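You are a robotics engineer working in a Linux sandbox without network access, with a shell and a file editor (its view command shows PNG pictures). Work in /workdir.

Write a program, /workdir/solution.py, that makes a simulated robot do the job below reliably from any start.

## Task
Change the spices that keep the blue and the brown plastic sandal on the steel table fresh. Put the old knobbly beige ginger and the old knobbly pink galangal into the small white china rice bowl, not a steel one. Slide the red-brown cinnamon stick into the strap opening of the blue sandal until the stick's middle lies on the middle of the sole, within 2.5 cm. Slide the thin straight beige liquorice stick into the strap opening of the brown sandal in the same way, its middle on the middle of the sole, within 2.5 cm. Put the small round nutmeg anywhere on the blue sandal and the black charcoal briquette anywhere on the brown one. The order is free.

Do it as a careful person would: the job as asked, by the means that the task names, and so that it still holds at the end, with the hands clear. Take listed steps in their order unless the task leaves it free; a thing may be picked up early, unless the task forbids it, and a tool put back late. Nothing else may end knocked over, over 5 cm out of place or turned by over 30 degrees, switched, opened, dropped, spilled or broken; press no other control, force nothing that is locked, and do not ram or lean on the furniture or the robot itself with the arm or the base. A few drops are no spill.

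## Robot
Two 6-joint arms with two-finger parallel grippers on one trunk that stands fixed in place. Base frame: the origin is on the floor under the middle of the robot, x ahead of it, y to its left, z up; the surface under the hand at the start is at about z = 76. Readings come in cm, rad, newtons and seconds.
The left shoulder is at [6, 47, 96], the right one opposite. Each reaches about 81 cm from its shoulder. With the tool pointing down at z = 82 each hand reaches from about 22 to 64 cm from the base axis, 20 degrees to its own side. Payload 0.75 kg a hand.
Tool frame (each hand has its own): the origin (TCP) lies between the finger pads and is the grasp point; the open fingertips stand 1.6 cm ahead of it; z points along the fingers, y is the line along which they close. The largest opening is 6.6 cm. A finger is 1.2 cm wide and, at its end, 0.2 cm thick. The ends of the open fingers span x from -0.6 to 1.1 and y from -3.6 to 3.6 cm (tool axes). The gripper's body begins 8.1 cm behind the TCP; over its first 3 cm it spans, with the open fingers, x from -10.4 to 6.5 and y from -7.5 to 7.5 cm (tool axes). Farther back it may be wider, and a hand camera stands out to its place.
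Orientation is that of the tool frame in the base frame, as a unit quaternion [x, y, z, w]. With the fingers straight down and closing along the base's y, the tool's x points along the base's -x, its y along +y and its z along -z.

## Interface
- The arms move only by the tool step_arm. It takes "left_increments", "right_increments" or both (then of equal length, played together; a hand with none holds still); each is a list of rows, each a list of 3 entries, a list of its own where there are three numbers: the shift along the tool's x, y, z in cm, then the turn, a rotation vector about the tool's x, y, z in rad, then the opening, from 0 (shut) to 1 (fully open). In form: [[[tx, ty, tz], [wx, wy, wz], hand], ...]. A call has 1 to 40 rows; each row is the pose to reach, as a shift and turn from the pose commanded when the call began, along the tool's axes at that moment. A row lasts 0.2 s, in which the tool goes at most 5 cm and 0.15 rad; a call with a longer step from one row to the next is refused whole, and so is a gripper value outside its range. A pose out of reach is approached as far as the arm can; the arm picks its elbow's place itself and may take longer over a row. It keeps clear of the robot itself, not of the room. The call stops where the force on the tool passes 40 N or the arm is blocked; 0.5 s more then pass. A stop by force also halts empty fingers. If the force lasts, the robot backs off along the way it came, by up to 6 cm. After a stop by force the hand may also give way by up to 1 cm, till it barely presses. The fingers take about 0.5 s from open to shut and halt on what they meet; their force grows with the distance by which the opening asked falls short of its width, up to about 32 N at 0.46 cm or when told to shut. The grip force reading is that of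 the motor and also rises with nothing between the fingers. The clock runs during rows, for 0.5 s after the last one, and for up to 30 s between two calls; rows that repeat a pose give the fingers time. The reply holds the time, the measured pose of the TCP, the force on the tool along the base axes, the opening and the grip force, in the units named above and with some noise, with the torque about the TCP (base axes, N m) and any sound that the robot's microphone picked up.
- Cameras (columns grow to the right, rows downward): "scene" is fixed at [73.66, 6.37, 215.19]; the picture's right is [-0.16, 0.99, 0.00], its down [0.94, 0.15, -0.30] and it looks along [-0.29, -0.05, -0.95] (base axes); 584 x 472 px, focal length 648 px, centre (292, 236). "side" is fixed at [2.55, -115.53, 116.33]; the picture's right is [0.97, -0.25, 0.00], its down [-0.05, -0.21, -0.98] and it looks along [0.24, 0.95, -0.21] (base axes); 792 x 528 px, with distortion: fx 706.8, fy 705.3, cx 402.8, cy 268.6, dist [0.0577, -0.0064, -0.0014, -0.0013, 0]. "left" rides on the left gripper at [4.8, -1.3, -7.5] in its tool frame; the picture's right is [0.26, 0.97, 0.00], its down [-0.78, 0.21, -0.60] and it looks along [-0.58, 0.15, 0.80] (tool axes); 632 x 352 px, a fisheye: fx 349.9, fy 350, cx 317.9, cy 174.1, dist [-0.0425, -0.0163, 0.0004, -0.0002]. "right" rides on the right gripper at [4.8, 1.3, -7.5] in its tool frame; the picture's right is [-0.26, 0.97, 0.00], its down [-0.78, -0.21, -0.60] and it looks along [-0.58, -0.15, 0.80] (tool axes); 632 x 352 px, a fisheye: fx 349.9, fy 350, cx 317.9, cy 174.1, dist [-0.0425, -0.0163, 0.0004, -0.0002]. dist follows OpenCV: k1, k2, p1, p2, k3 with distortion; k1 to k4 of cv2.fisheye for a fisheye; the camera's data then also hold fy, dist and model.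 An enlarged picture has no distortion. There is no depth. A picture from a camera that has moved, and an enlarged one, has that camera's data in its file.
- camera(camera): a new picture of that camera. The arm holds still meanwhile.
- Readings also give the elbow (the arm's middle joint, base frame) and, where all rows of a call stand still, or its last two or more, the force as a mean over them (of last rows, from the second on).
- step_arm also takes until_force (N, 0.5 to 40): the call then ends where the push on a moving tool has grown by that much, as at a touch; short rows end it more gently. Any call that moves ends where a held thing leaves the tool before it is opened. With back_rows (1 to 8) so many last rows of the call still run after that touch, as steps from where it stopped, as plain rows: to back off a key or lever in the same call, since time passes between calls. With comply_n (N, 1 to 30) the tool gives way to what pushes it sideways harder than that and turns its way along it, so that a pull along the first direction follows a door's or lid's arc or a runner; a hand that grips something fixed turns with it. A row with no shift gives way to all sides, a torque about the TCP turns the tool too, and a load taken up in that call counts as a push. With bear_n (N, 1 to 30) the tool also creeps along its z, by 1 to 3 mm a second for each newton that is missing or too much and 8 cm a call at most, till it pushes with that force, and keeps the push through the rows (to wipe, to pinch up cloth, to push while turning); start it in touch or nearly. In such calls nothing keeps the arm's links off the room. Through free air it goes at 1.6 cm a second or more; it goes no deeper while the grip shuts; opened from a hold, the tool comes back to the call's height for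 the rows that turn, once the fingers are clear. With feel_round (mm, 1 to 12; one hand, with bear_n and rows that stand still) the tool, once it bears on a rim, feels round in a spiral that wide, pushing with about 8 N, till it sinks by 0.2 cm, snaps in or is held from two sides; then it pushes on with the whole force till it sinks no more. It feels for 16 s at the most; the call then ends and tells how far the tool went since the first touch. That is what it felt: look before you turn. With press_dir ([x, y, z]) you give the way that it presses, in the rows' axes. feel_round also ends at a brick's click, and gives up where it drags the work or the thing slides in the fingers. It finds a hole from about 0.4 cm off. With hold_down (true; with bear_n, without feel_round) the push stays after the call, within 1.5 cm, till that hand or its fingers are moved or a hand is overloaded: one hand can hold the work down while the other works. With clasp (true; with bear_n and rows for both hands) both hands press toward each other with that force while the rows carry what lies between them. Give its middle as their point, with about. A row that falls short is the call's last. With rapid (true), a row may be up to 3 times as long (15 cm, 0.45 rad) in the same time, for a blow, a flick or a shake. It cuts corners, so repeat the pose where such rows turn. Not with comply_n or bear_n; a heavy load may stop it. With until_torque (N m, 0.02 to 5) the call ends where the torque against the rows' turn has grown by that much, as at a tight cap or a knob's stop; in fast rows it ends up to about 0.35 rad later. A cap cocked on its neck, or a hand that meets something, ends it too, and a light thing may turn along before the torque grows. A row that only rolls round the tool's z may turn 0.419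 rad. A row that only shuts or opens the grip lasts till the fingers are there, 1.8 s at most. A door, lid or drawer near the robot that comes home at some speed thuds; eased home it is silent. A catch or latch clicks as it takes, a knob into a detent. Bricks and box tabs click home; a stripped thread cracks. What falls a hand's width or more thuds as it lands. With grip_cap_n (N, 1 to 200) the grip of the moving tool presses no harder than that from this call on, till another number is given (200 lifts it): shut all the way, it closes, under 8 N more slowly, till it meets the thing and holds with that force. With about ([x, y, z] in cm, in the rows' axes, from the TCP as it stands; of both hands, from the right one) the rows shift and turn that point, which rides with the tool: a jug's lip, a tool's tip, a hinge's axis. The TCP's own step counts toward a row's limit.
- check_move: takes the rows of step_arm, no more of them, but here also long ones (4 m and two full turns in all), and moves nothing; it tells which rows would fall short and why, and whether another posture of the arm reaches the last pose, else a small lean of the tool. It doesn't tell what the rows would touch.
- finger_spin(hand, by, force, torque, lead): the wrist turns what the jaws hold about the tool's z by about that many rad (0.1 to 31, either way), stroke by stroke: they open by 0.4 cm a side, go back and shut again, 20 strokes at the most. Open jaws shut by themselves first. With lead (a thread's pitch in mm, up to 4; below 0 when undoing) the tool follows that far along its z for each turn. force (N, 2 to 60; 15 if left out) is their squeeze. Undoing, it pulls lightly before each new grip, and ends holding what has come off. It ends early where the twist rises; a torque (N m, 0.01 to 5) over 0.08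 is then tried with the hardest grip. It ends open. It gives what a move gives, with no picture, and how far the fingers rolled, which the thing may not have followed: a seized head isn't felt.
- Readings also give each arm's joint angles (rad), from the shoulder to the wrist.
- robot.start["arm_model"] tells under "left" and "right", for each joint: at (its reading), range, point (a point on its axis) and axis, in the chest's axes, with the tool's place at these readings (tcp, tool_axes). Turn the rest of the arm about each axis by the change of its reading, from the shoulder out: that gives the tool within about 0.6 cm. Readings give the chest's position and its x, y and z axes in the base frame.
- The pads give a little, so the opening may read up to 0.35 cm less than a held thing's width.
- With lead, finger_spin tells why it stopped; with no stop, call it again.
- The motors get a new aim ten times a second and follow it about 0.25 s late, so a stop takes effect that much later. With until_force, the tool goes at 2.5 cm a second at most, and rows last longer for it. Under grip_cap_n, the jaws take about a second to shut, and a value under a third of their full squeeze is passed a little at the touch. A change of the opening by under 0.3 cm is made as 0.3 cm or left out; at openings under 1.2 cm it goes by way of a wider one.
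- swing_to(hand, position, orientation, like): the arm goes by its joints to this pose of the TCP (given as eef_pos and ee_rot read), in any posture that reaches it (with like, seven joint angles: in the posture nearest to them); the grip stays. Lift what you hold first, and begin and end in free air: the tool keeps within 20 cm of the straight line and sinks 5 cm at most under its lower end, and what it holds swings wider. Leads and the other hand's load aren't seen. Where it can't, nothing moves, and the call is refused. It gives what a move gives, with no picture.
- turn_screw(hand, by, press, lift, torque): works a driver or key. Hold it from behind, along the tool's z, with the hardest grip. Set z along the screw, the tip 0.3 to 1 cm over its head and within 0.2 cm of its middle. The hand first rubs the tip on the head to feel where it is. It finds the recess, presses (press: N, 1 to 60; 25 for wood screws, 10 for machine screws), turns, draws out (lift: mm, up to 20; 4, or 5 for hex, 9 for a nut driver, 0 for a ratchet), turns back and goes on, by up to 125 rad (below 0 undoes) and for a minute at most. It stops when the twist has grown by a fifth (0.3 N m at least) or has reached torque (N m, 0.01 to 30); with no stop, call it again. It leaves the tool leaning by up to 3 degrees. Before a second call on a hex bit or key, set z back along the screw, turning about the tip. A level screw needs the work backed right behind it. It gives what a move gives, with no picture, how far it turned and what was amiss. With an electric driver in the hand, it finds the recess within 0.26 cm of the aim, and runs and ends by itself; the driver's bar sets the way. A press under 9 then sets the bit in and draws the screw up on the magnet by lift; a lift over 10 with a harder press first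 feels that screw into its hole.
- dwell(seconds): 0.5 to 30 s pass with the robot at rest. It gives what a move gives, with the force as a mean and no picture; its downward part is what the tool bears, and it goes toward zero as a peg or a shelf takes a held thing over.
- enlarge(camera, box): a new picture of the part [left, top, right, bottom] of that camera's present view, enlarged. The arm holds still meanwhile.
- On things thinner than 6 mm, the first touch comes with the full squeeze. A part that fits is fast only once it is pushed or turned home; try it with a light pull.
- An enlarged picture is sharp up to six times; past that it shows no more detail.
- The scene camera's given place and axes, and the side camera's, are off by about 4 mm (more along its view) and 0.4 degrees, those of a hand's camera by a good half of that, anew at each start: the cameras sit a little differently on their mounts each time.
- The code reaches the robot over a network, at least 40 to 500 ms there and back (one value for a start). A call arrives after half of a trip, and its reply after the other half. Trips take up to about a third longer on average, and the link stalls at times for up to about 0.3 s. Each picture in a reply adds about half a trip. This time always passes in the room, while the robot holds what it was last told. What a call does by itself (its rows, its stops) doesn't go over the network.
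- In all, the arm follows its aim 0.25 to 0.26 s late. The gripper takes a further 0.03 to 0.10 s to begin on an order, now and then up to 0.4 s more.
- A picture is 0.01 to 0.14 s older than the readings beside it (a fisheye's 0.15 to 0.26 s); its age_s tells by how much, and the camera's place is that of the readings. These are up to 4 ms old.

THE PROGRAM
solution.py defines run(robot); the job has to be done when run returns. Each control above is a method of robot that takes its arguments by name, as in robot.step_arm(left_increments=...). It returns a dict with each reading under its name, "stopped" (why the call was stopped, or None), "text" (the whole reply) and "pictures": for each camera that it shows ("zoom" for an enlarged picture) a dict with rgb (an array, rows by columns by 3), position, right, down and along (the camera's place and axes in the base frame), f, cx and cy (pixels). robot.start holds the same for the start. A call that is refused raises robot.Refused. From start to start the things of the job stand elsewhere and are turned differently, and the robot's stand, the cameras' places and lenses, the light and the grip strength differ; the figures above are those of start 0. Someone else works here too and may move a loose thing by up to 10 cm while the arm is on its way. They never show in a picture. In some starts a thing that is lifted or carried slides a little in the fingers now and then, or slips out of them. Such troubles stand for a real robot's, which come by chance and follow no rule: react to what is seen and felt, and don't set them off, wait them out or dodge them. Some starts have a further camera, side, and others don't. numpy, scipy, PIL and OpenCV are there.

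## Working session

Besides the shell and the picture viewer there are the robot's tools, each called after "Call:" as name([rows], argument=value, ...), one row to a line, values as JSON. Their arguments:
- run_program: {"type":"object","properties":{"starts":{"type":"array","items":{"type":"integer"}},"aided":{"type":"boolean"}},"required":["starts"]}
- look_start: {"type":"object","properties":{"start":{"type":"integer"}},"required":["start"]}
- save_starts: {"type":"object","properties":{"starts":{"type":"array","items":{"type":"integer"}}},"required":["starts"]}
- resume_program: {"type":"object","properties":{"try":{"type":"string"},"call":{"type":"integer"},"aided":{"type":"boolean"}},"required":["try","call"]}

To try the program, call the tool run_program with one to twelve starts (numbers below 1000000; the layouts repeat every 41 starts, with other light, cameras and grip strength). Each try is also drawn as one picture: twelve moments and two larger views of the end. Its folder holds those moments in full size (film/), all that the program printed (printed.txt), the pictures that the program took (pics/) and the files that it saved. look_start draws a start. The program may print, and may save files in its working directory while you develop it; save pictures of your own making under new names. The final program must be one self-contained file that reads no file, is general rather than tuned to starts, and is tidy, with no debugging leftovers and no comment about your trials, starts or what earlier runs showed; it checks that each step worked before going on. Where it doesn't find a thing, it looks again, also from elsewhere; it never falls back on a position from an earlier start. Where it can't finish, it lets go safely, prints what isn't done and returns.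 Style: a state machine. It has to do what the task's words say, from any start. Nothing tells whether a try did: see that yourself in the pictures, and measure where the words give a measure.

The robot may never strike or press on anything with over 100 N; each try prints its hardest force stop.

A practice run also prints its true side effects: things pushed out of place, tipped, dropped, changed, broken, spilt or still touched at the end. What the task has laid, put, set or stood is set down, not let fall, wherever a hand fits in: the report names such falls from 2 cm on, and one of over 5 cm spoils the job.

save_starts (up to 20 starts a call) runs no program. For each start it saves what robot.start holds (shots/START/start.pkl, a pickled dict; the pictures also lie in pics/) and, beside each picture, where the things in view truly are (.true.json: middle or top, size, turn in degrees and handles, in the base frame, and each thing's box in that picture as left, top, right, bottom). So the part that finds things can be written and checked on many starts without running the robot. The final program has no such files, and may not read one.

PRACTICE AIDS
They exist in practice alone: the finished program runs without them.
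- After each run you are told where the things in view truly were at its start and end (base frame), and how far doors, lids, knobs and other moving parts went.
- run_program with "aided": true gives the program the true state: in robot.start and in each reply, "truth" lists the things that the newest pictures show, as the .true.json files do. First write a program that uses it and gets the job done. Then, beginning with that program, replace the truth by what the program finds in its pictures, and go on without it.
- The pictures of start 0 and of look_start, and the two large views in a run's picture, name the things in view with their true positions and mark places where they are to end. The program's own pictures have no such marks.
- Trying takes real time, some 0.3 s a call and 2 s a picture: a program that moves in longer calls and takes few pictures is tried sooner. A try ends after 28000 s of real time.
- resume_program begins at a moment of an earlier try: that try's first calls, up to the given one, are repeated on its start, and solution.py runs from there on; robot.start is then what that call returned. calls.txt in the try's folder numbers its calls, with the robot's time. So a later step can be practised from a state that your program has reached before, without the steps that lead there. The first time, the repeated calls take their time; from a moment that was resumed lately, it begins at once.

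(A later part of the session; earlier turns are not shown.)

Call:
run_program(starts=[3,5,11,15,16,17], aided=true)

```text
start 3: the program ran to its end; ended at 561 s after 224 calls; force stops 0; side effects: none; picture: runs/011_start3/film.png
truly, at the start (base frame, cm): ginger piece middle [49.0, -13.0, 78.8], turned -180.0 degrees; green-flowered rice bowl middle [41.4, 23.6, 78.8], turned 55.0 degrees; galangal piece middle [54.3, 3.0, 78.9], turned -1.0 degrees; cinnamon piece middle [46.9, -22.4, 76.5], turned -180.0 degrees; plastic sandal middle [56.3, -13.0, 79.0], turned 0.0 degrees; liquorice piece middle [37.4, -4.9, 76.5], turned -180.0 degrees; plastic sandal middle [47.0, 2.8, 79.0], turned 179.0 degrees; nutmeg middle [34.7, -25.4, 76.9], turned 37.0 degrees; charcoal briquette middle [57.8, 15.2, 80.5], turned -154.0 degrees; ice shaver spiked plate middle [63.4, -39.0, 106.5], turned to 0.0 degrees (shut 0.0, open 360.0); ice shaver clamp middle [63.4, -39.0, 119.4], slid to 0.0 (shut 0.0, open 8.5); sugar cane press wheel middle [66.4, 20.1, 103.4], turned to 0.0 degrees (shut 0.0, open 360.0)
truly, at the end (base frame, cm): ginger piece middle [41.9, 24.0, 79.8], turned 37.0 degrees; green-flowered rice bowl middle [41.4, 23.6, 78.8], turned 55.0 degrees; galangal piece middle [41.1, 23.5, 77.7], turned 57.0 degrees; cinnamon piece middle [56.7, -13.3, 78.3], turned 179.0 degrees; plastic sandal middle [56.3, -13.0, 79.0], turned 0.0 degrees; liquorice piece middle [48.6, 3.2, 78.4], turned -9.0 degrees; plastic sandal middle [47.1, 2.8, 79.0], turned 179.0 degrees; nutmeg middle [48.2, -13.1, 78.7], turned 36.0 degrees; charcoal briquette middle [57.0, 2.4, 82.3], turned 176.0 degrees; ice shaver spiked plate middle [63.4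, -39.0, 106.5], turned to 0.0 degrees (shut 0.0, open 360.0); glass mug middle [56.6, 33.0, 82.2], turned -180.0 degrees; sugar cane press upper roller middle [66.4, 33.0, 105.5], turned to 0.0 degrees (shut 0.0, open 360.0); sugar cane press lower roller middle [66.4, 33.0, 96.8], turned to -0.0 degrees (shut 0.0, open 360.0); green-flowered soup bowl middle [61.9, -39.0, 81.1], turned 90.0 degrees
truly, parts that move: ice shaver spiked plate turns from 0 (shut) to 360 (open) degrees: 0 at the start, 0 to 0 on the way, 0 at the end; ice shaver clamp slides from 0 (shut) to 85 (open) mm: 0 at the start, 0 to 0 on the way, 0 at the end; sugar cane press wheel turns from 0 (shut) to 360 (open) degrees: 0 at the start, 0 to 0 on the way, 0 at the end; sugar cane press upper roller turns from 0 (shut) to 360 (open) degrees: 0 at the start, 0 to 0 on the way, 0 at the end; sugar cane press lower roller turns from 0 (shut) to 360 (open) degrees: -0 at the start, -0 to -0 on the way, -0 at the end; ice shaver wheel turns from 0 (shut) to 360 (open) degrees: 0 at the start, 0 to 0 on the way, 0 at the end
all six things are in place

start 5: the program ran to its end; ended at 420 s after 196 calls; force stops 1, the hardest at 40 N; side effects: none; picture: runs/011_start5/film.png
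truly, at the start (base frame, cm): ginger piece middle [44.9, -4.7, 78.8], turned 166.0 degrees; green-flowered rice bowl middle [33.3, 38.7, 78.8], turned 101.0 degrees; galangal piece middle [58.8, 25.4, 78.9], turned 106.0 degrees; cinnamon piece middle [37.5, -26.3, 76.5], turned -180.0 degrees; plastic sandal middle [51.9, -6.5, 79.0], turned -14.0 degrees; liquorice piece middle [31.4, 9.2, 76.5], turned -180.0 degrees; plastic sandal middle [61.1, 18.5, 79.0], turned -74.0 degrees; nutmeg middle [27.6, -8.4, 76.9], turned 79.0 degrees; charcoal briquette middle [33.7, 26.5, 80.5], turned -148.0 degrees; sugar cane press wheel middle [61.4, 30.1, 103.4], turned to 0.0 degrees (shut 0.0, open 360.0); sugar cane press upper roller middle [61.4, 43.0, 105.5], turned to 0.0 degrees (shut 0.0, open 360.0); sugar cane press lower roller middle [61.4, 43.0, 96.8], turned to -0.0 degrees (shut 0.0, open 360.0); ice shaver spiked plate middle [58.4, -29.0, 106.5], turned to 0.0 degrees (shut 0.0, open 360.0); glass mug middle [51.6, 43.0, 82.2], turned -180.0 degrees; ice shaver clamp middle [58.4, -29.0, 119.4], slid to 0.0 (shut 0.0, open 8.5); green-flowered soup bowl middle [56.9, -29.0, 81.1], turned 90.0 degrees
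truly, at the end (base frame, cm): ginger piece middle [34.6, 38.2, 79.2], turned -127.0 degrees; green-flowered rice bowl middle [33.2, 38.7, 78.8], turned 100.0 degrees; galangal piece middle [32.9, 39.0, 77.6], turned 60.0 degrees; cinnamon piece middle [52.5, -6.9, 78.3], turned 167.0 degrees; plastic sandal middle [52.0, -6.5, 79.0], turned -15.0 degrees; liquorice piece middle [61.3, 18.3, 78.3], turned 118.0 degrees; plastic sandal middle [61.1, 18.5, 79.0], turned -74.0 degrees; nutmeg middle [44.8, -2.5, 78.8], turned 144.0 degrees; charcoal briquette middle [65.1, 9.0, 82.3], turned 150.0 degrees; glass mug middle [51.6, 43.0, 82.2], turned -180.0 degrees; ice shaver wheel middle [58.4, -42.4, 116.0], turned to 0.0 degrees (shut 0.0, open 360.0); sugar cane press upper roller middle [61.4, 43.0, 105.5], turned to 0.0 degrees (shut 0.0, open 360.0); ice shaver spiked plate middle [58.4, -29.0, 106.5], turned to 0.0 degrees (shut 0.0, open 360.0); sugar cane press lower roller middle [61.4, 43.0, 96.8], turned to -0.0 degrees (shut 0.0, open 360.0); coconut half middle [49.4, -57.0, 78.5], turned 90.0 degrees; sugar cane press wheel middle [61.4, 30.1, 103.4], turned to 0.0 degrees (shut 0.0, open 360.0)
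truly, parts that move: sugar cane press wheel turns from 0 (shut) to 360 (open) degrees: 0 at the start, 0 to 0 on the way, 0 at the end; sugar cane press upper roller turns from 0 (shut) to 360 (open) degrees: 0 at the start, 0 to 0 on the way, 0 at the end; sugar cane press lower roller turns from 0 (shut) to 360 (open) degrees: -0 at the start, -0 to -0 on the way, -0 at the end; ice shaver spiked plate turns from 0 (shut) to 360 (open) degrees: 0 at the start, 0 to 0 on the way, 0 at the end; ice shaver clamp slides from 0 (shut) to 85 (open) mm: 0 at the start, 0 to 0 on the way, 0 at the end; ice shaver wheel turns from 0 (shut) to 360 (open) degrees: 0 at the start, 0 to 0 on the way, 0 at the end
not done: nutmeg

start 11: the program ran to its end; ended at 367 s after 168 calls; force stops 0; side effects: none; picture: runs/011_start11/film.png
truly, at the start (base frame, cm): ginger piece middle [42.5, -3.1, 78.8], turned -169.0 degrees; green-flowered rice bowl middle [39.0, 35.5, 78.8], turned 179.0 degrees; galangal piece middle [44.0, 13.7, 78.9], turned -180.0 degrees; cinnamon piece middle [38.6, -27.0, 76.5], turned -180.0 degrees; plastic sandal middle [49.6, -1.7, 79.0], turned 11.0 degrees; liquorice piece middle [30.6, 6.0, 76.5], turned -180.0 degrees; plastic sandal middle [51.2, 14.0, 79.0], turned 0.0 degrees; nutmeg middle [28.3, -7.0, 76.9], turned -98.0 degrees; charcoal briquette middle [59.0, 24.2, 80.5], turned -124.0 degrees; sugar cane press wheel middle [61.4, 30.1, 103.4], turned to 0.0 degrees (shut 0.0, open 360.0); sugar cane press upper roller middle [61.4, 43.0, 105.5], turned to 0.0 degrees (shut 0.0, open 360.0); sugar cane press lower roller middle [61.4, 43.0, 96.8], turned to -0.0 degrees (shut 0.0, open 360.0); glass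 mug middle [51.6, 43.0, 82.2], turned -180.0 degrees; ice shaver spiked plate middle [58.4, -29.0, 106.5], turned to 0.0 degrees (shut 0.0, open 360.0); ice shaver clamp middle [58.4, -29.0, 119.4], slid to 0.0 (shut 0.0, open 8.5); green-flowered soup bowl middle [56.9, -29.0, 81.1], turned 90.0 degrees
truly, at the end (base frame, cm): ginger piece middle [39.8, 35.1, 79.8], turned -101.0 degrees; green-flowered rice bowl middle [39.0, 35.5, 78.8], turned 179.0 degrees; galangal piece middle [39.3, 35.5, 77.7], turned -149.0 degrees; cinnamon piece middle [50.5, -1.6, 78.3], turned -168.0 degrees; plastic sandal middle [49.7, -2.0, 79.0], turned 11.0 degrees; liquorice piece middle [51.3, 14.0, 78.3], turned 180.0 degrees; plastic sandal middle [51.3, 14.0, 79.0], turned 0.0 degrees; nutmeg middle [42.5, -4.0, 78.8], turned 90.0 degrees; charcoal briquette middle [42.5, 14.2, 82.3], turned -180.0 degrees; glass mug middle [51.6, 43.0, 82.2], turned -180.0 degrees; ice shaver wheel middle [58.4, -42.4, 116.0], turned to 0.0 degrees (shut 0.0, open 360.0); ice shaver spiked plate middle [58.4, -29.0, 106.5], turned to 0.0 degrees (shut 0.0, open 360.0); sugar cane press upper roller middle [61.4, 43.0, 105.5], turned to 0.0 degrees (shut 0.0, open 360.0); sugar cane press lower roller middle [61.4, 43.0, 96.8], turned to -0.0 degrees (shut 0.0, open 360.0); coconut half middle [49.4, -57.0, 78.5], turned 90.0 degrees; sugar cane press wheel middle [61.4, 30.1, 103.4], turned to -0.0 degrees (shut 0.0, open 360.0)
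truly, parts that move: sugar cane press wheel turns from 0 (shut) to 360 (open) degrees: 0 at the start, 0 to 0 on the way, -0 at the end; sugar cane press upper roller turns from 0 (shut) to 360 (open) degrees: 0 at the start, 0 to 0 on the way, 0 at the end; sugar cane press lower roller turns from 0 (shut) to 360 (open) degrees: -0 at the start, -0 to -0 on the way, -0 at the end; ice shaver spiked plate turns from 0 (shut) to 360 (open) degrees: 0 at the start, 0 to 0 on the way, 0 at the end; ice shaver clamp slides from 0 (shut) to 85 (open) mm: 0 at the start, 0 to 0 on the way, 0 at the end; ice shaver wheel turns from 0 (shut) to 360 (open) degrees: 0 at the start, 0 to 0 on the way, 0 at the end
all six things are in place

start 15: the program ran to its end; ended at 447 s after 188 calls; force stops 0; side effects: none; picture: runs/011_start15/film.png
truly, at the start (base frame, cm): ginger piece middle [64.0, -17.0, 78.8], turned -9.0 degrees; green-flowered rice bowl middle [38.4, 15.9, 78.8], turned -103.0 degrees; galangal piece middle [42.6, -2.5, 78.9], turned -180.0 degrees; cinnamon piece middle [32.6, -17.5, 76.5], turned -180.0 degrees; plastic sandal middle [56.9, -15.9, 79.0], turned 171.0 degrees; liquorice piece middle [35.8, -10.3, 76.5], turned 180.0 degrees; plastic sandal middle [49.9, -2.1, 79.0], turned 0.0 degrees; nutmeg middle [35.6, -24.8, 76.9], turned -42.0 degrees; charcoal briquette middle [52.5, 7.4, 80.5], turned 45.0 degrees; sugar cane press wheel middle [61.4, 15.0, 103.4], turned to 0.0 degrees (shut 0.0, open 360.0); ice shaver spiked plate middle [58.4, -44.0, 106.5], turned to 0.0 degrees (shut 0.0, open 360.0); ice shaver clamp middle [58.4, -44.0, 119.4], slid to 0.0 (shut 0.0, open 8.5); sugar cane press upper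 roller middle [61.4, 28.0, 105.5], turned to 0.0 degrees (shut 0.0, open 360.0); sugar cane press lower roller middle [61.4, 28.0, 96.8], turned to -0.0 degrees (shut 0.0, open 360.0); glass mug middle [51.6, 28.0, 82.2], turned -180.0 degrees; green-flowered soup bowl middle [56.9, -44.0, 81.1], turned 90.0 degrees
truly, at the end (base frame, cm): ginger piece middle [39.1, 16.1, 79.7], turned 54.0 degrees; green-flowered rice bowl middle [38.4, 15.9, 78.8], turned -103.0 degrees; galangal piece middle [38.1, 15.5, 77.7], turned 174.0 degrees; cinnamon piece middle [56.4, -15.1, 78.3], turned -11.0 degrees; plastic sandal middle [56.8, -16.0, 79.0], turned 171.0 degrees; liquorice piece middle [50.2, -2.6, 78.3], turned -179.0 degrees; plastic sandal middle [49.8, -2.5, 79.0], turned 0.0 degrees; nutmeg middle [64.6, -17.7, 78.7], turned -174.0 degrees; charcoal briquette middle [41.4, -2.8, 82.3], turned -9.0 degrees; ice shaver spiked plate middle [58.4, -44.0, 106.5], turned to 0.0 degrees (shut 0.0, open 360.0); ice shaver clamp middle [58.4, -44.0, 119.4], slid to 0.0 (shut 0.0, open 8.5); glass mug middle [51.6, 28.0, 82.2], turned -180.0 degrees; green-flowered soup bowl middle [56.9, -44.0, 81.1], turned 90.0 degrees; sugar cane press upper roller middle [61.4, 28.0, 105.5], turned to 0.0 degrees (shut 0.0, open 360.0); sugar cane press lower roller middle [61.4, 28.0, 96.8], turned to -0.0 degrees (shut 0.0, open 360.0)
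truly, parts that move: sugar cane press wheel turns from 0 (shut) to 360 (open) degrees: 0 at the start, 0 to 0 on the way, 0 at the end; ice shaver spiked plate turns from 0 (shut) to 360 (open) degrees: 0 at the start, 0 to 0 on the way, 0 at the end; ice shaver clamp slides from 0 (shut) to 85 (open) mm: 0 at the start, 0 to 0 on the way, 0 at the end; sugar cane press upper roller turns from 0 (shut) to 360 (open) degrees: 0 at the start, 0 to 0 on the way, 0 at the end; sugar cane press lower roller turns from 0 (shut) to 360 (open) degrees: -0 at the start, -0 to -0 on the way, -0 at the end; ice shaver wheel turns from 0 (shut) to 360 (open) degrees: 0 at the start, 0 to 0 on the way, 0 at the end
all six things are in place

start 16: the program ran to its end; ended at 699 s after 278 calls; force stops 0; side effects: ginger piece1 on the floor; picture: runs/011_start16/film.png
truly, at the start (base frame, cm): ginger piece middle [69.9, -17.4, 78.8], turned -12.0 degrees; green-flowered rice bowl middle [42.5, 27.9, 78.8], turned 173.0 degrees; galangal piece middle [53.9, -0.2, 78.9], turned -1.0 degrees; cinnamon piece middle [37.7, -35.6, 76.5], turned -180.0 degrees; plastic sandal middle [62.9, -15.8, 79.0], turned 168.0 degrees; liquorice piece middle [37.9, -8.1, 76.5], turned 180.0 degrees; plastic sandal middle [46.7, -0.4, 79.0], turned 179.0 degrees; nutmeg middle [35.1, -32.0, 76.9], turned 39.0 degrees; charcoal briquette middle [40.8, 11.8, 80.5], turned 9.0 degrees; sugar cane press wheel middle [66.4, 15.0, 103.4], turned to 0.0 degrees (shut 0.0, open 360.0); glass mug middle [56.6, 28.0, 82.2], turned -180.0 degrees; ice shaver spiked plate middle [63.4, -44.0, 106.5], turned to 0.0 degrees (shut 0.0, open 360.0); sugar cane press lower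 roller middle [66.4, 28.0, 96.8], turned to -0.0 degrees (shut 0.0, open 360.0); sugar cane press upper roller middle [66.4, 28.0, 105.5], turned to 0.0 degrees (shut 0.0, open 360.0); ice shaver clamp middle [63.4, -44.0, 119.4], slid to 0.0 (shut 0.0, open 8.5); green-flowered soup bowl middle [61.9, -44.0, 81.1], turned 90.0 degrees
truly, at the end (base frame, cm): ginger piece middle [32.9, -1.0, 1.0], turned -157.0 degrees; green-flowered rice bowl middle [42.1, 27.6, 78.8], turned -179.0 degrees; galangal piece middle [42.2, 26.6, 77.7], turned -165.0 degrees; cinnamon piece middle [63.5, -15.9, 78.3], turned 160.0 degrees; plastic sandal middle [61.4, -15.9, 79.0], turned 169.0 degrees; liquorice piece middle [47.2, -0.2, 78.3], turned 1.0 degrees; plastic sandal middle [46.6, -0.6, 79.0], turned 178.0 degrees; nutmeg middle [52.0, -13.5, 78.7], turned -159.0 degrees; charcoal briquette middle [54.6, -1.1, 82.3], turned -25.0 degrees; ice shaver spiked plate middle [63.4, -44.0, 106.5], turned to 0.0 degrees (shut 0.0, open 360.0); ice shaver clamp middle [63.4, -44.0, 119.4], slid to 0.0 (shut 0.0, open 8.5); glass mug middle [56.6, 28.0, 82.2], turned -180.0 degrees; green-flowered soup bowl middle [61.9, -44.0, 81.1], turned 90.0 degrees
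truly, parts that move: sugar cane press wheel turns from 0 (shut) to 360 (open) degrees: 0 at the start, 0 to 0 on the way, 0 at the end; ice shaver spiked plate turns from 0 (shut) to 360 (open) degrees: 0 at the start, 0 to 0 on the way, 0 at the end; sugar cane press lower roller turns from 0 (shut) to 360 (open) degrees: -0 at the start, -0 to -0 on the way, -0 at the end; sugar cane press upper roller turns from 0 (shut) to 360 (open) degrees: 0 at the start, 0 to 0 on the way, 0 at the end; ice shaver clamp slides from 0 (shut) to 85 (open) mm: 0 at the start, 0 to 0 on the way, 0 at the end; ice shaver wheel turns from 0 (shut) to 360 (open) degrees: 0 at the start, 0 to 0 on the way, 0 at the end
carry interrupted: stopped in row 24 (left hand): the held thing left the tool; the commanded pose is now the measured one
not done: ginger

start 17: the program ran to its end; ended at 336 s after 166 calls; force stops 0; side effects: none; picture: runs/011_start17/film.png
truly, at the start (base frame, cm): ginger piece middle [52.5, -27.1, 78.8], turned 1.0 degrees; green-flowered rice bowl middle [36.5, 6.2, 78.8], turned -126.0 degrees; galangal piece middle [56.8, -10.0, 78.9], turned -93.0 degrees; cinnamon piece middle [38.5, -41.6, 76.5], turned -180.0 degrees; plastic sandal middle [45.2, -27.2, 79.0], turned -179.0 degrees; liquorice piece middle [40.2, -19.2, 76.5], turned 180.0 degrees; plastic sandal middle [56.8, -2.8, 79.0], turned 87.0 degrees; nutmeg middle [30.5, -37.1, 76.9], turned 112.0 degrees; charcoal briquette middle [45.9, -8.5, 80.5], turned 170.0 degrees; ice shaver spiked plate middle [58.4, -49.0, 106.5], turned to 0.0 degrees (shut 0.0, open 360.0); ice shaver clamp middle [58.4, -49.0, 119.4], slid to 0.0 (shut 0.0, open 8.5); ice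 shaver wheel middle [58.4, -62.4, 116.0], turned to 0.0 degrees (shut 0.0, open 360.0); green-flowered soup bowl middle [56.9, -49.0, 81.1], turned 90.0 degrees; sugar cane press wheel middle [61.4, 10.0, 103.4], turned to 0.0 degrees (shut 0.0, open 360.0); sugar cane press upper roller middle [61.4, 23.0, 105.5], turned to 0.0 degrees (shut 0.0, open 360.0); sugar cane press lower roller middle [61.4, 23.0, 96.8], turned to -0.0 degrees (shut 0.0, open 360.0)
truly, at the end (base frame, cm): ginger piece middle [35.1, 6.0, 79.0], turned 77.0 degrees; green-flowered rice bowl middle [36.5, 6.2, 78.8], turned -126.0 degrees; galangal piece middle [37.1, 5.8, 77.7], turned -96.0 degrees; cinnamon piece middle [45.0, -27.0, 78.3], turned 1.0 degrees; plastic sandal middle [45.2, -27.2, 79.0], turned -179.0 degrees; liquorice piece middle [56.7, -2.5, 78.3], turned -91.0 degrees; plastic sandal middle [56.8, -2.7, 79.0], turned 87.0 degrees; nutmeg middle [53.9, -27.3, 78.7], turned 179.0 degrees; charcoal briquette middle [55.6, -11.3, 82.3], turned -168.0 degrees; ice shaver spiked plate middle [58.4, -49.0, 106.5], turned to 0.0 degrees (shut 0.0, open 360.0); ice shaver clamp middle [58.4, -49.0, 119.4], slid to 0.0 (shut 0.0, open 8.5); green-flowered soup bowl middle [56.9, -49.0, 81.1], turned 90.0 degrees; glass mug middle [51.6, 23.0, 82.2], turned -180.0 degrees; ice shaver wheel middle [58.4, -62.4, 116.0], turned to 0.0 degrees (shut 0.0, open 360.0); sugar cane press upper roller middle [61.4, 23.0, 105.5], turned to 0.0 degrees (shut 0.0, open 360.0); sugar cane press lower roller middle [61.4, 23.0, 96.8], turned to -0.0 degrees (shut 0.0, open 360.0)
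truly, parts that move: ice shaver spiked plate turns from 0 (shut) to 360 (open) degrees: 0 at the start, 0 to 0 on the way, 0 at the end; ice shaver clamp slides from 0 (shut) to 85 (open) mm: 0 at the start, 0 to 0 on the way, 0 at the end; ice shaver wheel turns from 0 (shut) to 360 (open) degrees: 0 at the start, 0 to 0 on the way, 0 at the end; sugar cane press wheel turns from 0 (shut) to 360 (open) degrees: 0 at the start, 0 to 0 on the way, 0 at the end; sugar cane press upper roller turns from 0 (shut) to 360 (open) degrees: 0 at the start, 0 to 0 on the way, 0 at the end; sugar cane press lower roller turns from 0 (shut) to 360 (open) degrees: -0 at the start, -0 to -0 on the way, -0 at the end
all six things are in place
```

```bash
cd /workdir; wc -l src/*.py solution.py; cat /tmp/tp_all.txt | tail -60; ls runs | tail -20
```

```text
   244 src/p1_core.py
   256 src/p2_space.py
   323 src/p3_plan.py
   185 src/p4_hand.py
   330 src/p5_sight.py
   278 src/p6_eyes.py
   380 src/p7_job.py
  2058 solution.py
  4054 total
0 gal:l1.9/t10/1.0 gin:r4.3/t10/2.8 gin:l0.2/t10/1.4 liq:l0.2/t19/2.4 cin:r0.2/t19/2.4 nut:r0.0/t10/2.8 cha:l1.6/t50/1.3 2s
1 gal:l2.8/t0/0.7 gin:l0.8/t19/1.2 liq:l0.1/t10/1.7 cin:r0.0/t10/2.1 nut:r0.0/t0/2.9 cha:l0.4/t29/2.3 1s
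2 gal:l1.9/t10/1.0 gin:l1.2/t29/1.7 liq:l1.3/t10/1.2 cin:r0.2/t19/2.4 nut:l0.2/t19/2.1 cha:l0.0/t10/3.8 1s
3 gal:l3.1/t24/0.9 gin:r5.6/t0/3.0 gin:l1.6/t30/1.5 liq:r5.2/t6/1.2 cin:r0.0/t10/2.1 nut:r0.0/t0/2.9 cha:l1.8/t50/1.4 5s
4 gal:l2.9/t29/0.7 gin:r6.5/t19/1.4 gin:l1.9/t19/1.0 liq:l0.4/t19/1.8 cin:r3.4/t19/0.8 nut:r0.9/t30/1.8 cha:l0.8/t29/1.5 3s
5 gal:l13.7/t31/0.1 gin:l1.5/t40/1.4 liq:l7.7/t14/0.4 cin:r0.4/t10/2.0 nut:r0.0/t0/1.9 cha:l5.0/t40/1.6 8s
6 gal:l11.7/t30/0.2 gin:r6.3/t12/2.7 gin:l1.9/t19/1.0 liq:NONE cin:r0.4/t19/2.0 nut:r0.0/t10/1.8 cha:l1.5/t40/1.3 10s
7 gal:l5.1/t11/0.2 gin:l5.1/t50/0.9 liq:r1.0/t19/1.7 cin:r0.5/t0/1.2 nut:r0.0/t0/2.1 cha:l1.8/t40/1.3 6s
8 gal:r3.0/t9/0.7 gin:r0.9/t19/1.2 liq:r0.2/t19/1.8 cin:r0.5/t0/1.2 nut:r0.0/t0/2.9 cha:l0.8/t40/2.1 2s
9 gal:NONE gin:r5.7/t0/3.0 gin:l1.7/t10/1.0 liq:r21.0/t10/2.7 liq:r17.0/t23/0.0 cin:r0.2/t10/2.1 nut:r0.0/t0/2.9 cha:l7.2/t50/1.0 17s
10 gal:l4.4/t20/0.7 gin:r4.2/t10/2.8 gin:l0.1/t0/1.5 liq:l2.8/t0/1.4 cin:r0.6/t29/2.1 nut:r0.0/t10/2.8 cha:l0.4/t19/3.8 2s
11 gal:l2.8/t0/0.7 gin:l2.2/t29/0.8 liq:l0.1/t10/1.7 cin:r0.4/t10/2.0 nut:r0.0/t0/1.9 cha:l2.4/t50/0.9 1s
12 gal:l15.9/t35/0.1 gal:l1.9/t10/1.0 gin:l2.5/t40/1.4 liq:NONE cin:r0.7/t19/2.0 nut:r0.0/t10/2.8 cha:l2.6/t59/1.2 18s
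13 gal:l6.8/t32/0.3 gin:l1.0/t19/1.2 liq:l6.8/t21/0.6 cin:r0.5/t10/2.0 nut:r0.0/t10/2.8 cha:l0.9/t40/2.7 14s
14 gal:l2.2/t19/1.0 gin:r11.6/t34/0.3 gin:l0.1/t0/1.5 liq:l1.3/t19/1.6 cin:NONE nut:r1.6/t19/1.5 cha:l0.2/t19/2.2 19s
15 gal:l2.2/t19/0.9 gin:r2.8/t25/0.9 liq:r0.2/t19/2.4 cin:r3.0/t10/0.8 nut:r0.8/t30/1.8 cha:l1.2/t40/1.9 3s
16 gal:r10.9/t27/1.6 gal:l5.7/t40/0.2 gin:r12.0/t34/1.1 gin:l3.8/t38/0.5 liq:r4.5/t1/1.3 cin:r7.1/t10/0.8 nut:r1.6/t19/1.6 cha:l0.7/t40/2.2 9s
17 gal:r2.9/t29/0.7 gin:r0.8/t0/1.6 liq:r3.7/t42/1.2 cin:r0.6/t0/1.2 nut:r0.1/t10/2.8 cha:r0.2/t19/3.8 1s
18 gal:l7.0/t39/0.2 gin:r6.1/t19/2.6 gin:l1.9/t19/1.0 liq:r1.5/t40/1.2 cin:r1.6/t40/1.6 nut:r0.1/t10/2.8 cha:l1.3/t50/1.6 5s
19 gal:l1.9/t10/1.0 gin:r4.2/t0/2.7 gin:l0.2/t10/1.5 liq:r0.6/t29/1.7 cin:r0.0/t10/2.1 nut:r0.0/t0/2.7 cha:l6.6/t73/0.4 3s
20 gal:l3.7/t28/0.7 gin:r4.0/t29/0.6 liq:r1.0/t19/1.7 cin:r0.2/t10/2.1 nut:r0.0/t0/2.9 cha:l5.0/t64/0.8 3s
21 gal:r5.3/t24/0.2 gin:r1.1/t10/1.4 liq:r1.9/t0/1.3 cin:r0.3/t10/1.8 nut:r0.0/t0/2.9 cha:r3.3/t60/1.2 3s
22 gal:l2.8/t0/0.7 gin:l1.4/t19/1.0 liq:l0.1/t10/1.7 cin:r0.3/t10/2.0 nut:r0.0/t10/2.8 cha:l7.0/t70/0.2 2s
23 gal:l1.9/t19/1.0 gin:r1.4/t10/1.4 liq:r0.4/t19/1.9 cin:r0.6/t10/2.1 nut:r0.0/t0/2.9 cha:l1.4/t50/1.9 1s
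24 gal:l1.8/t10/1.0 gin:r4.9/t29/0.7 liq:l0.3/t19/1.6 cin:r4.2/t21/1.0 nut:r1.5/t40/1.4 cha:l1.3/t50/1.6 2s
25 gal:l4.3/t33/0.4 gin:r7.0/t30/1.3 gin:l1.9/t19/1.0 liq:r0.1/t10/1.7 cin:r6.5/t23/0.6 nut:r1.1/t30/1.5 cha:r0.8/t40/2.7 7s
26 gal:r6.8/t22/0.1 gin:r4.5/t30/0.6 liq:r2.9/t0/1.2 cin:r6.8/t23/0.1 nut:r1.5/t30/1.2 cha:r1.1/t40/1.6 5s
27 gal:l3.2/t29/0.7 gin:r4.3/t10/2.8 gin:l0.3/t10/1.4 liq:r0.6/t29/1.7 cin:r0.1/t10/2.1 nut:r0.0/t0/2.9 cha:l0.7/t29/1.8 3s
28 gal:l6.2/t31/0.5 gin:l0.1/t0/1.5 liq:l8.2/t21/0.6 cin:r0.6/t29/1.7 nut:l0.0/t0/2.9 cha:l1.1/t40/1.7 9s
29 gal:l3.0/t24/0.7 gin:l4.9/t47/1.0 liq:l4.9/t18/0.9 cin:r1.3/t29/1.7 nut:r0.4/t29/2.1 cha:l1.6/t50/1.3 2s
30 gal:r2.9/t0/0.7 gin:r2.6/t30/1.3 liq:r0.3/t10/1.6 cin:r4.8/t14/0.5 nut:r1.2/t30/1.4 cha:r0.7/t29/2.5 2s
006_start3
006_start4
006_start5
006_start7
006_start8
007_start20
008_start10
008_start20
008_start22
009_start20
010_start0
010_start1
010_start2
010_start4
011_start11
011_start15
011_start16
011_start17
011_start3
011_start5
```

```bash
cd /workdir; python dev/sm.py runs/011_start5 runs/011_start16
```

```text
011_start5 scals | 20 gal:l12.4 aigckps | 48 gin:l1.4 aigckps | 75 liq:l6.9 aigckps | 103 cin:r0.4 aigckps | 134 nut:r0.0 aigckps | 163 cha:l5.0 aigckRELOCckps | 196 nut:CHOOSE  | 196 nut:FINISHED 
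    moved: 
    sticks [[0.2, 0.1], [0.6, -0.3]] belief [[0.0, -1.0], [1.1, -0.1]] on sole [-1.8, -2.5] bowl [0.4, 1.5]
011_start16 scals | 18 gal:r11.5* aigckps | 42 gal:l5.9 ais | 50 gal:l5.9 aigckps | 72 gin:r12.6* aigckps | 99 gin:l4.1 ais | 108 gin:l6.9 ais | 116 gin:l7.1 aigc!LETGOsSEARCHsSEARCHsSEARCHsSEARCHsSEARCHs | 159 liq:r4.5 aigckRELOCckps | 195 cin:r7.3 aigckps | 224 nut:r1.6 aigckps | 251 cha:l0.7 aigckps | 278 cha:FINISHED 
    moved:  [211 PLACE cin blu 1.4]
    sticks [[-0.6, -0.4], [-2.1, -0.4]] belief [[-0.5, -0.6], [-1.5, -0.4]] on sole [-3.1, -3.6] bowl [1.0, 30.0]
```

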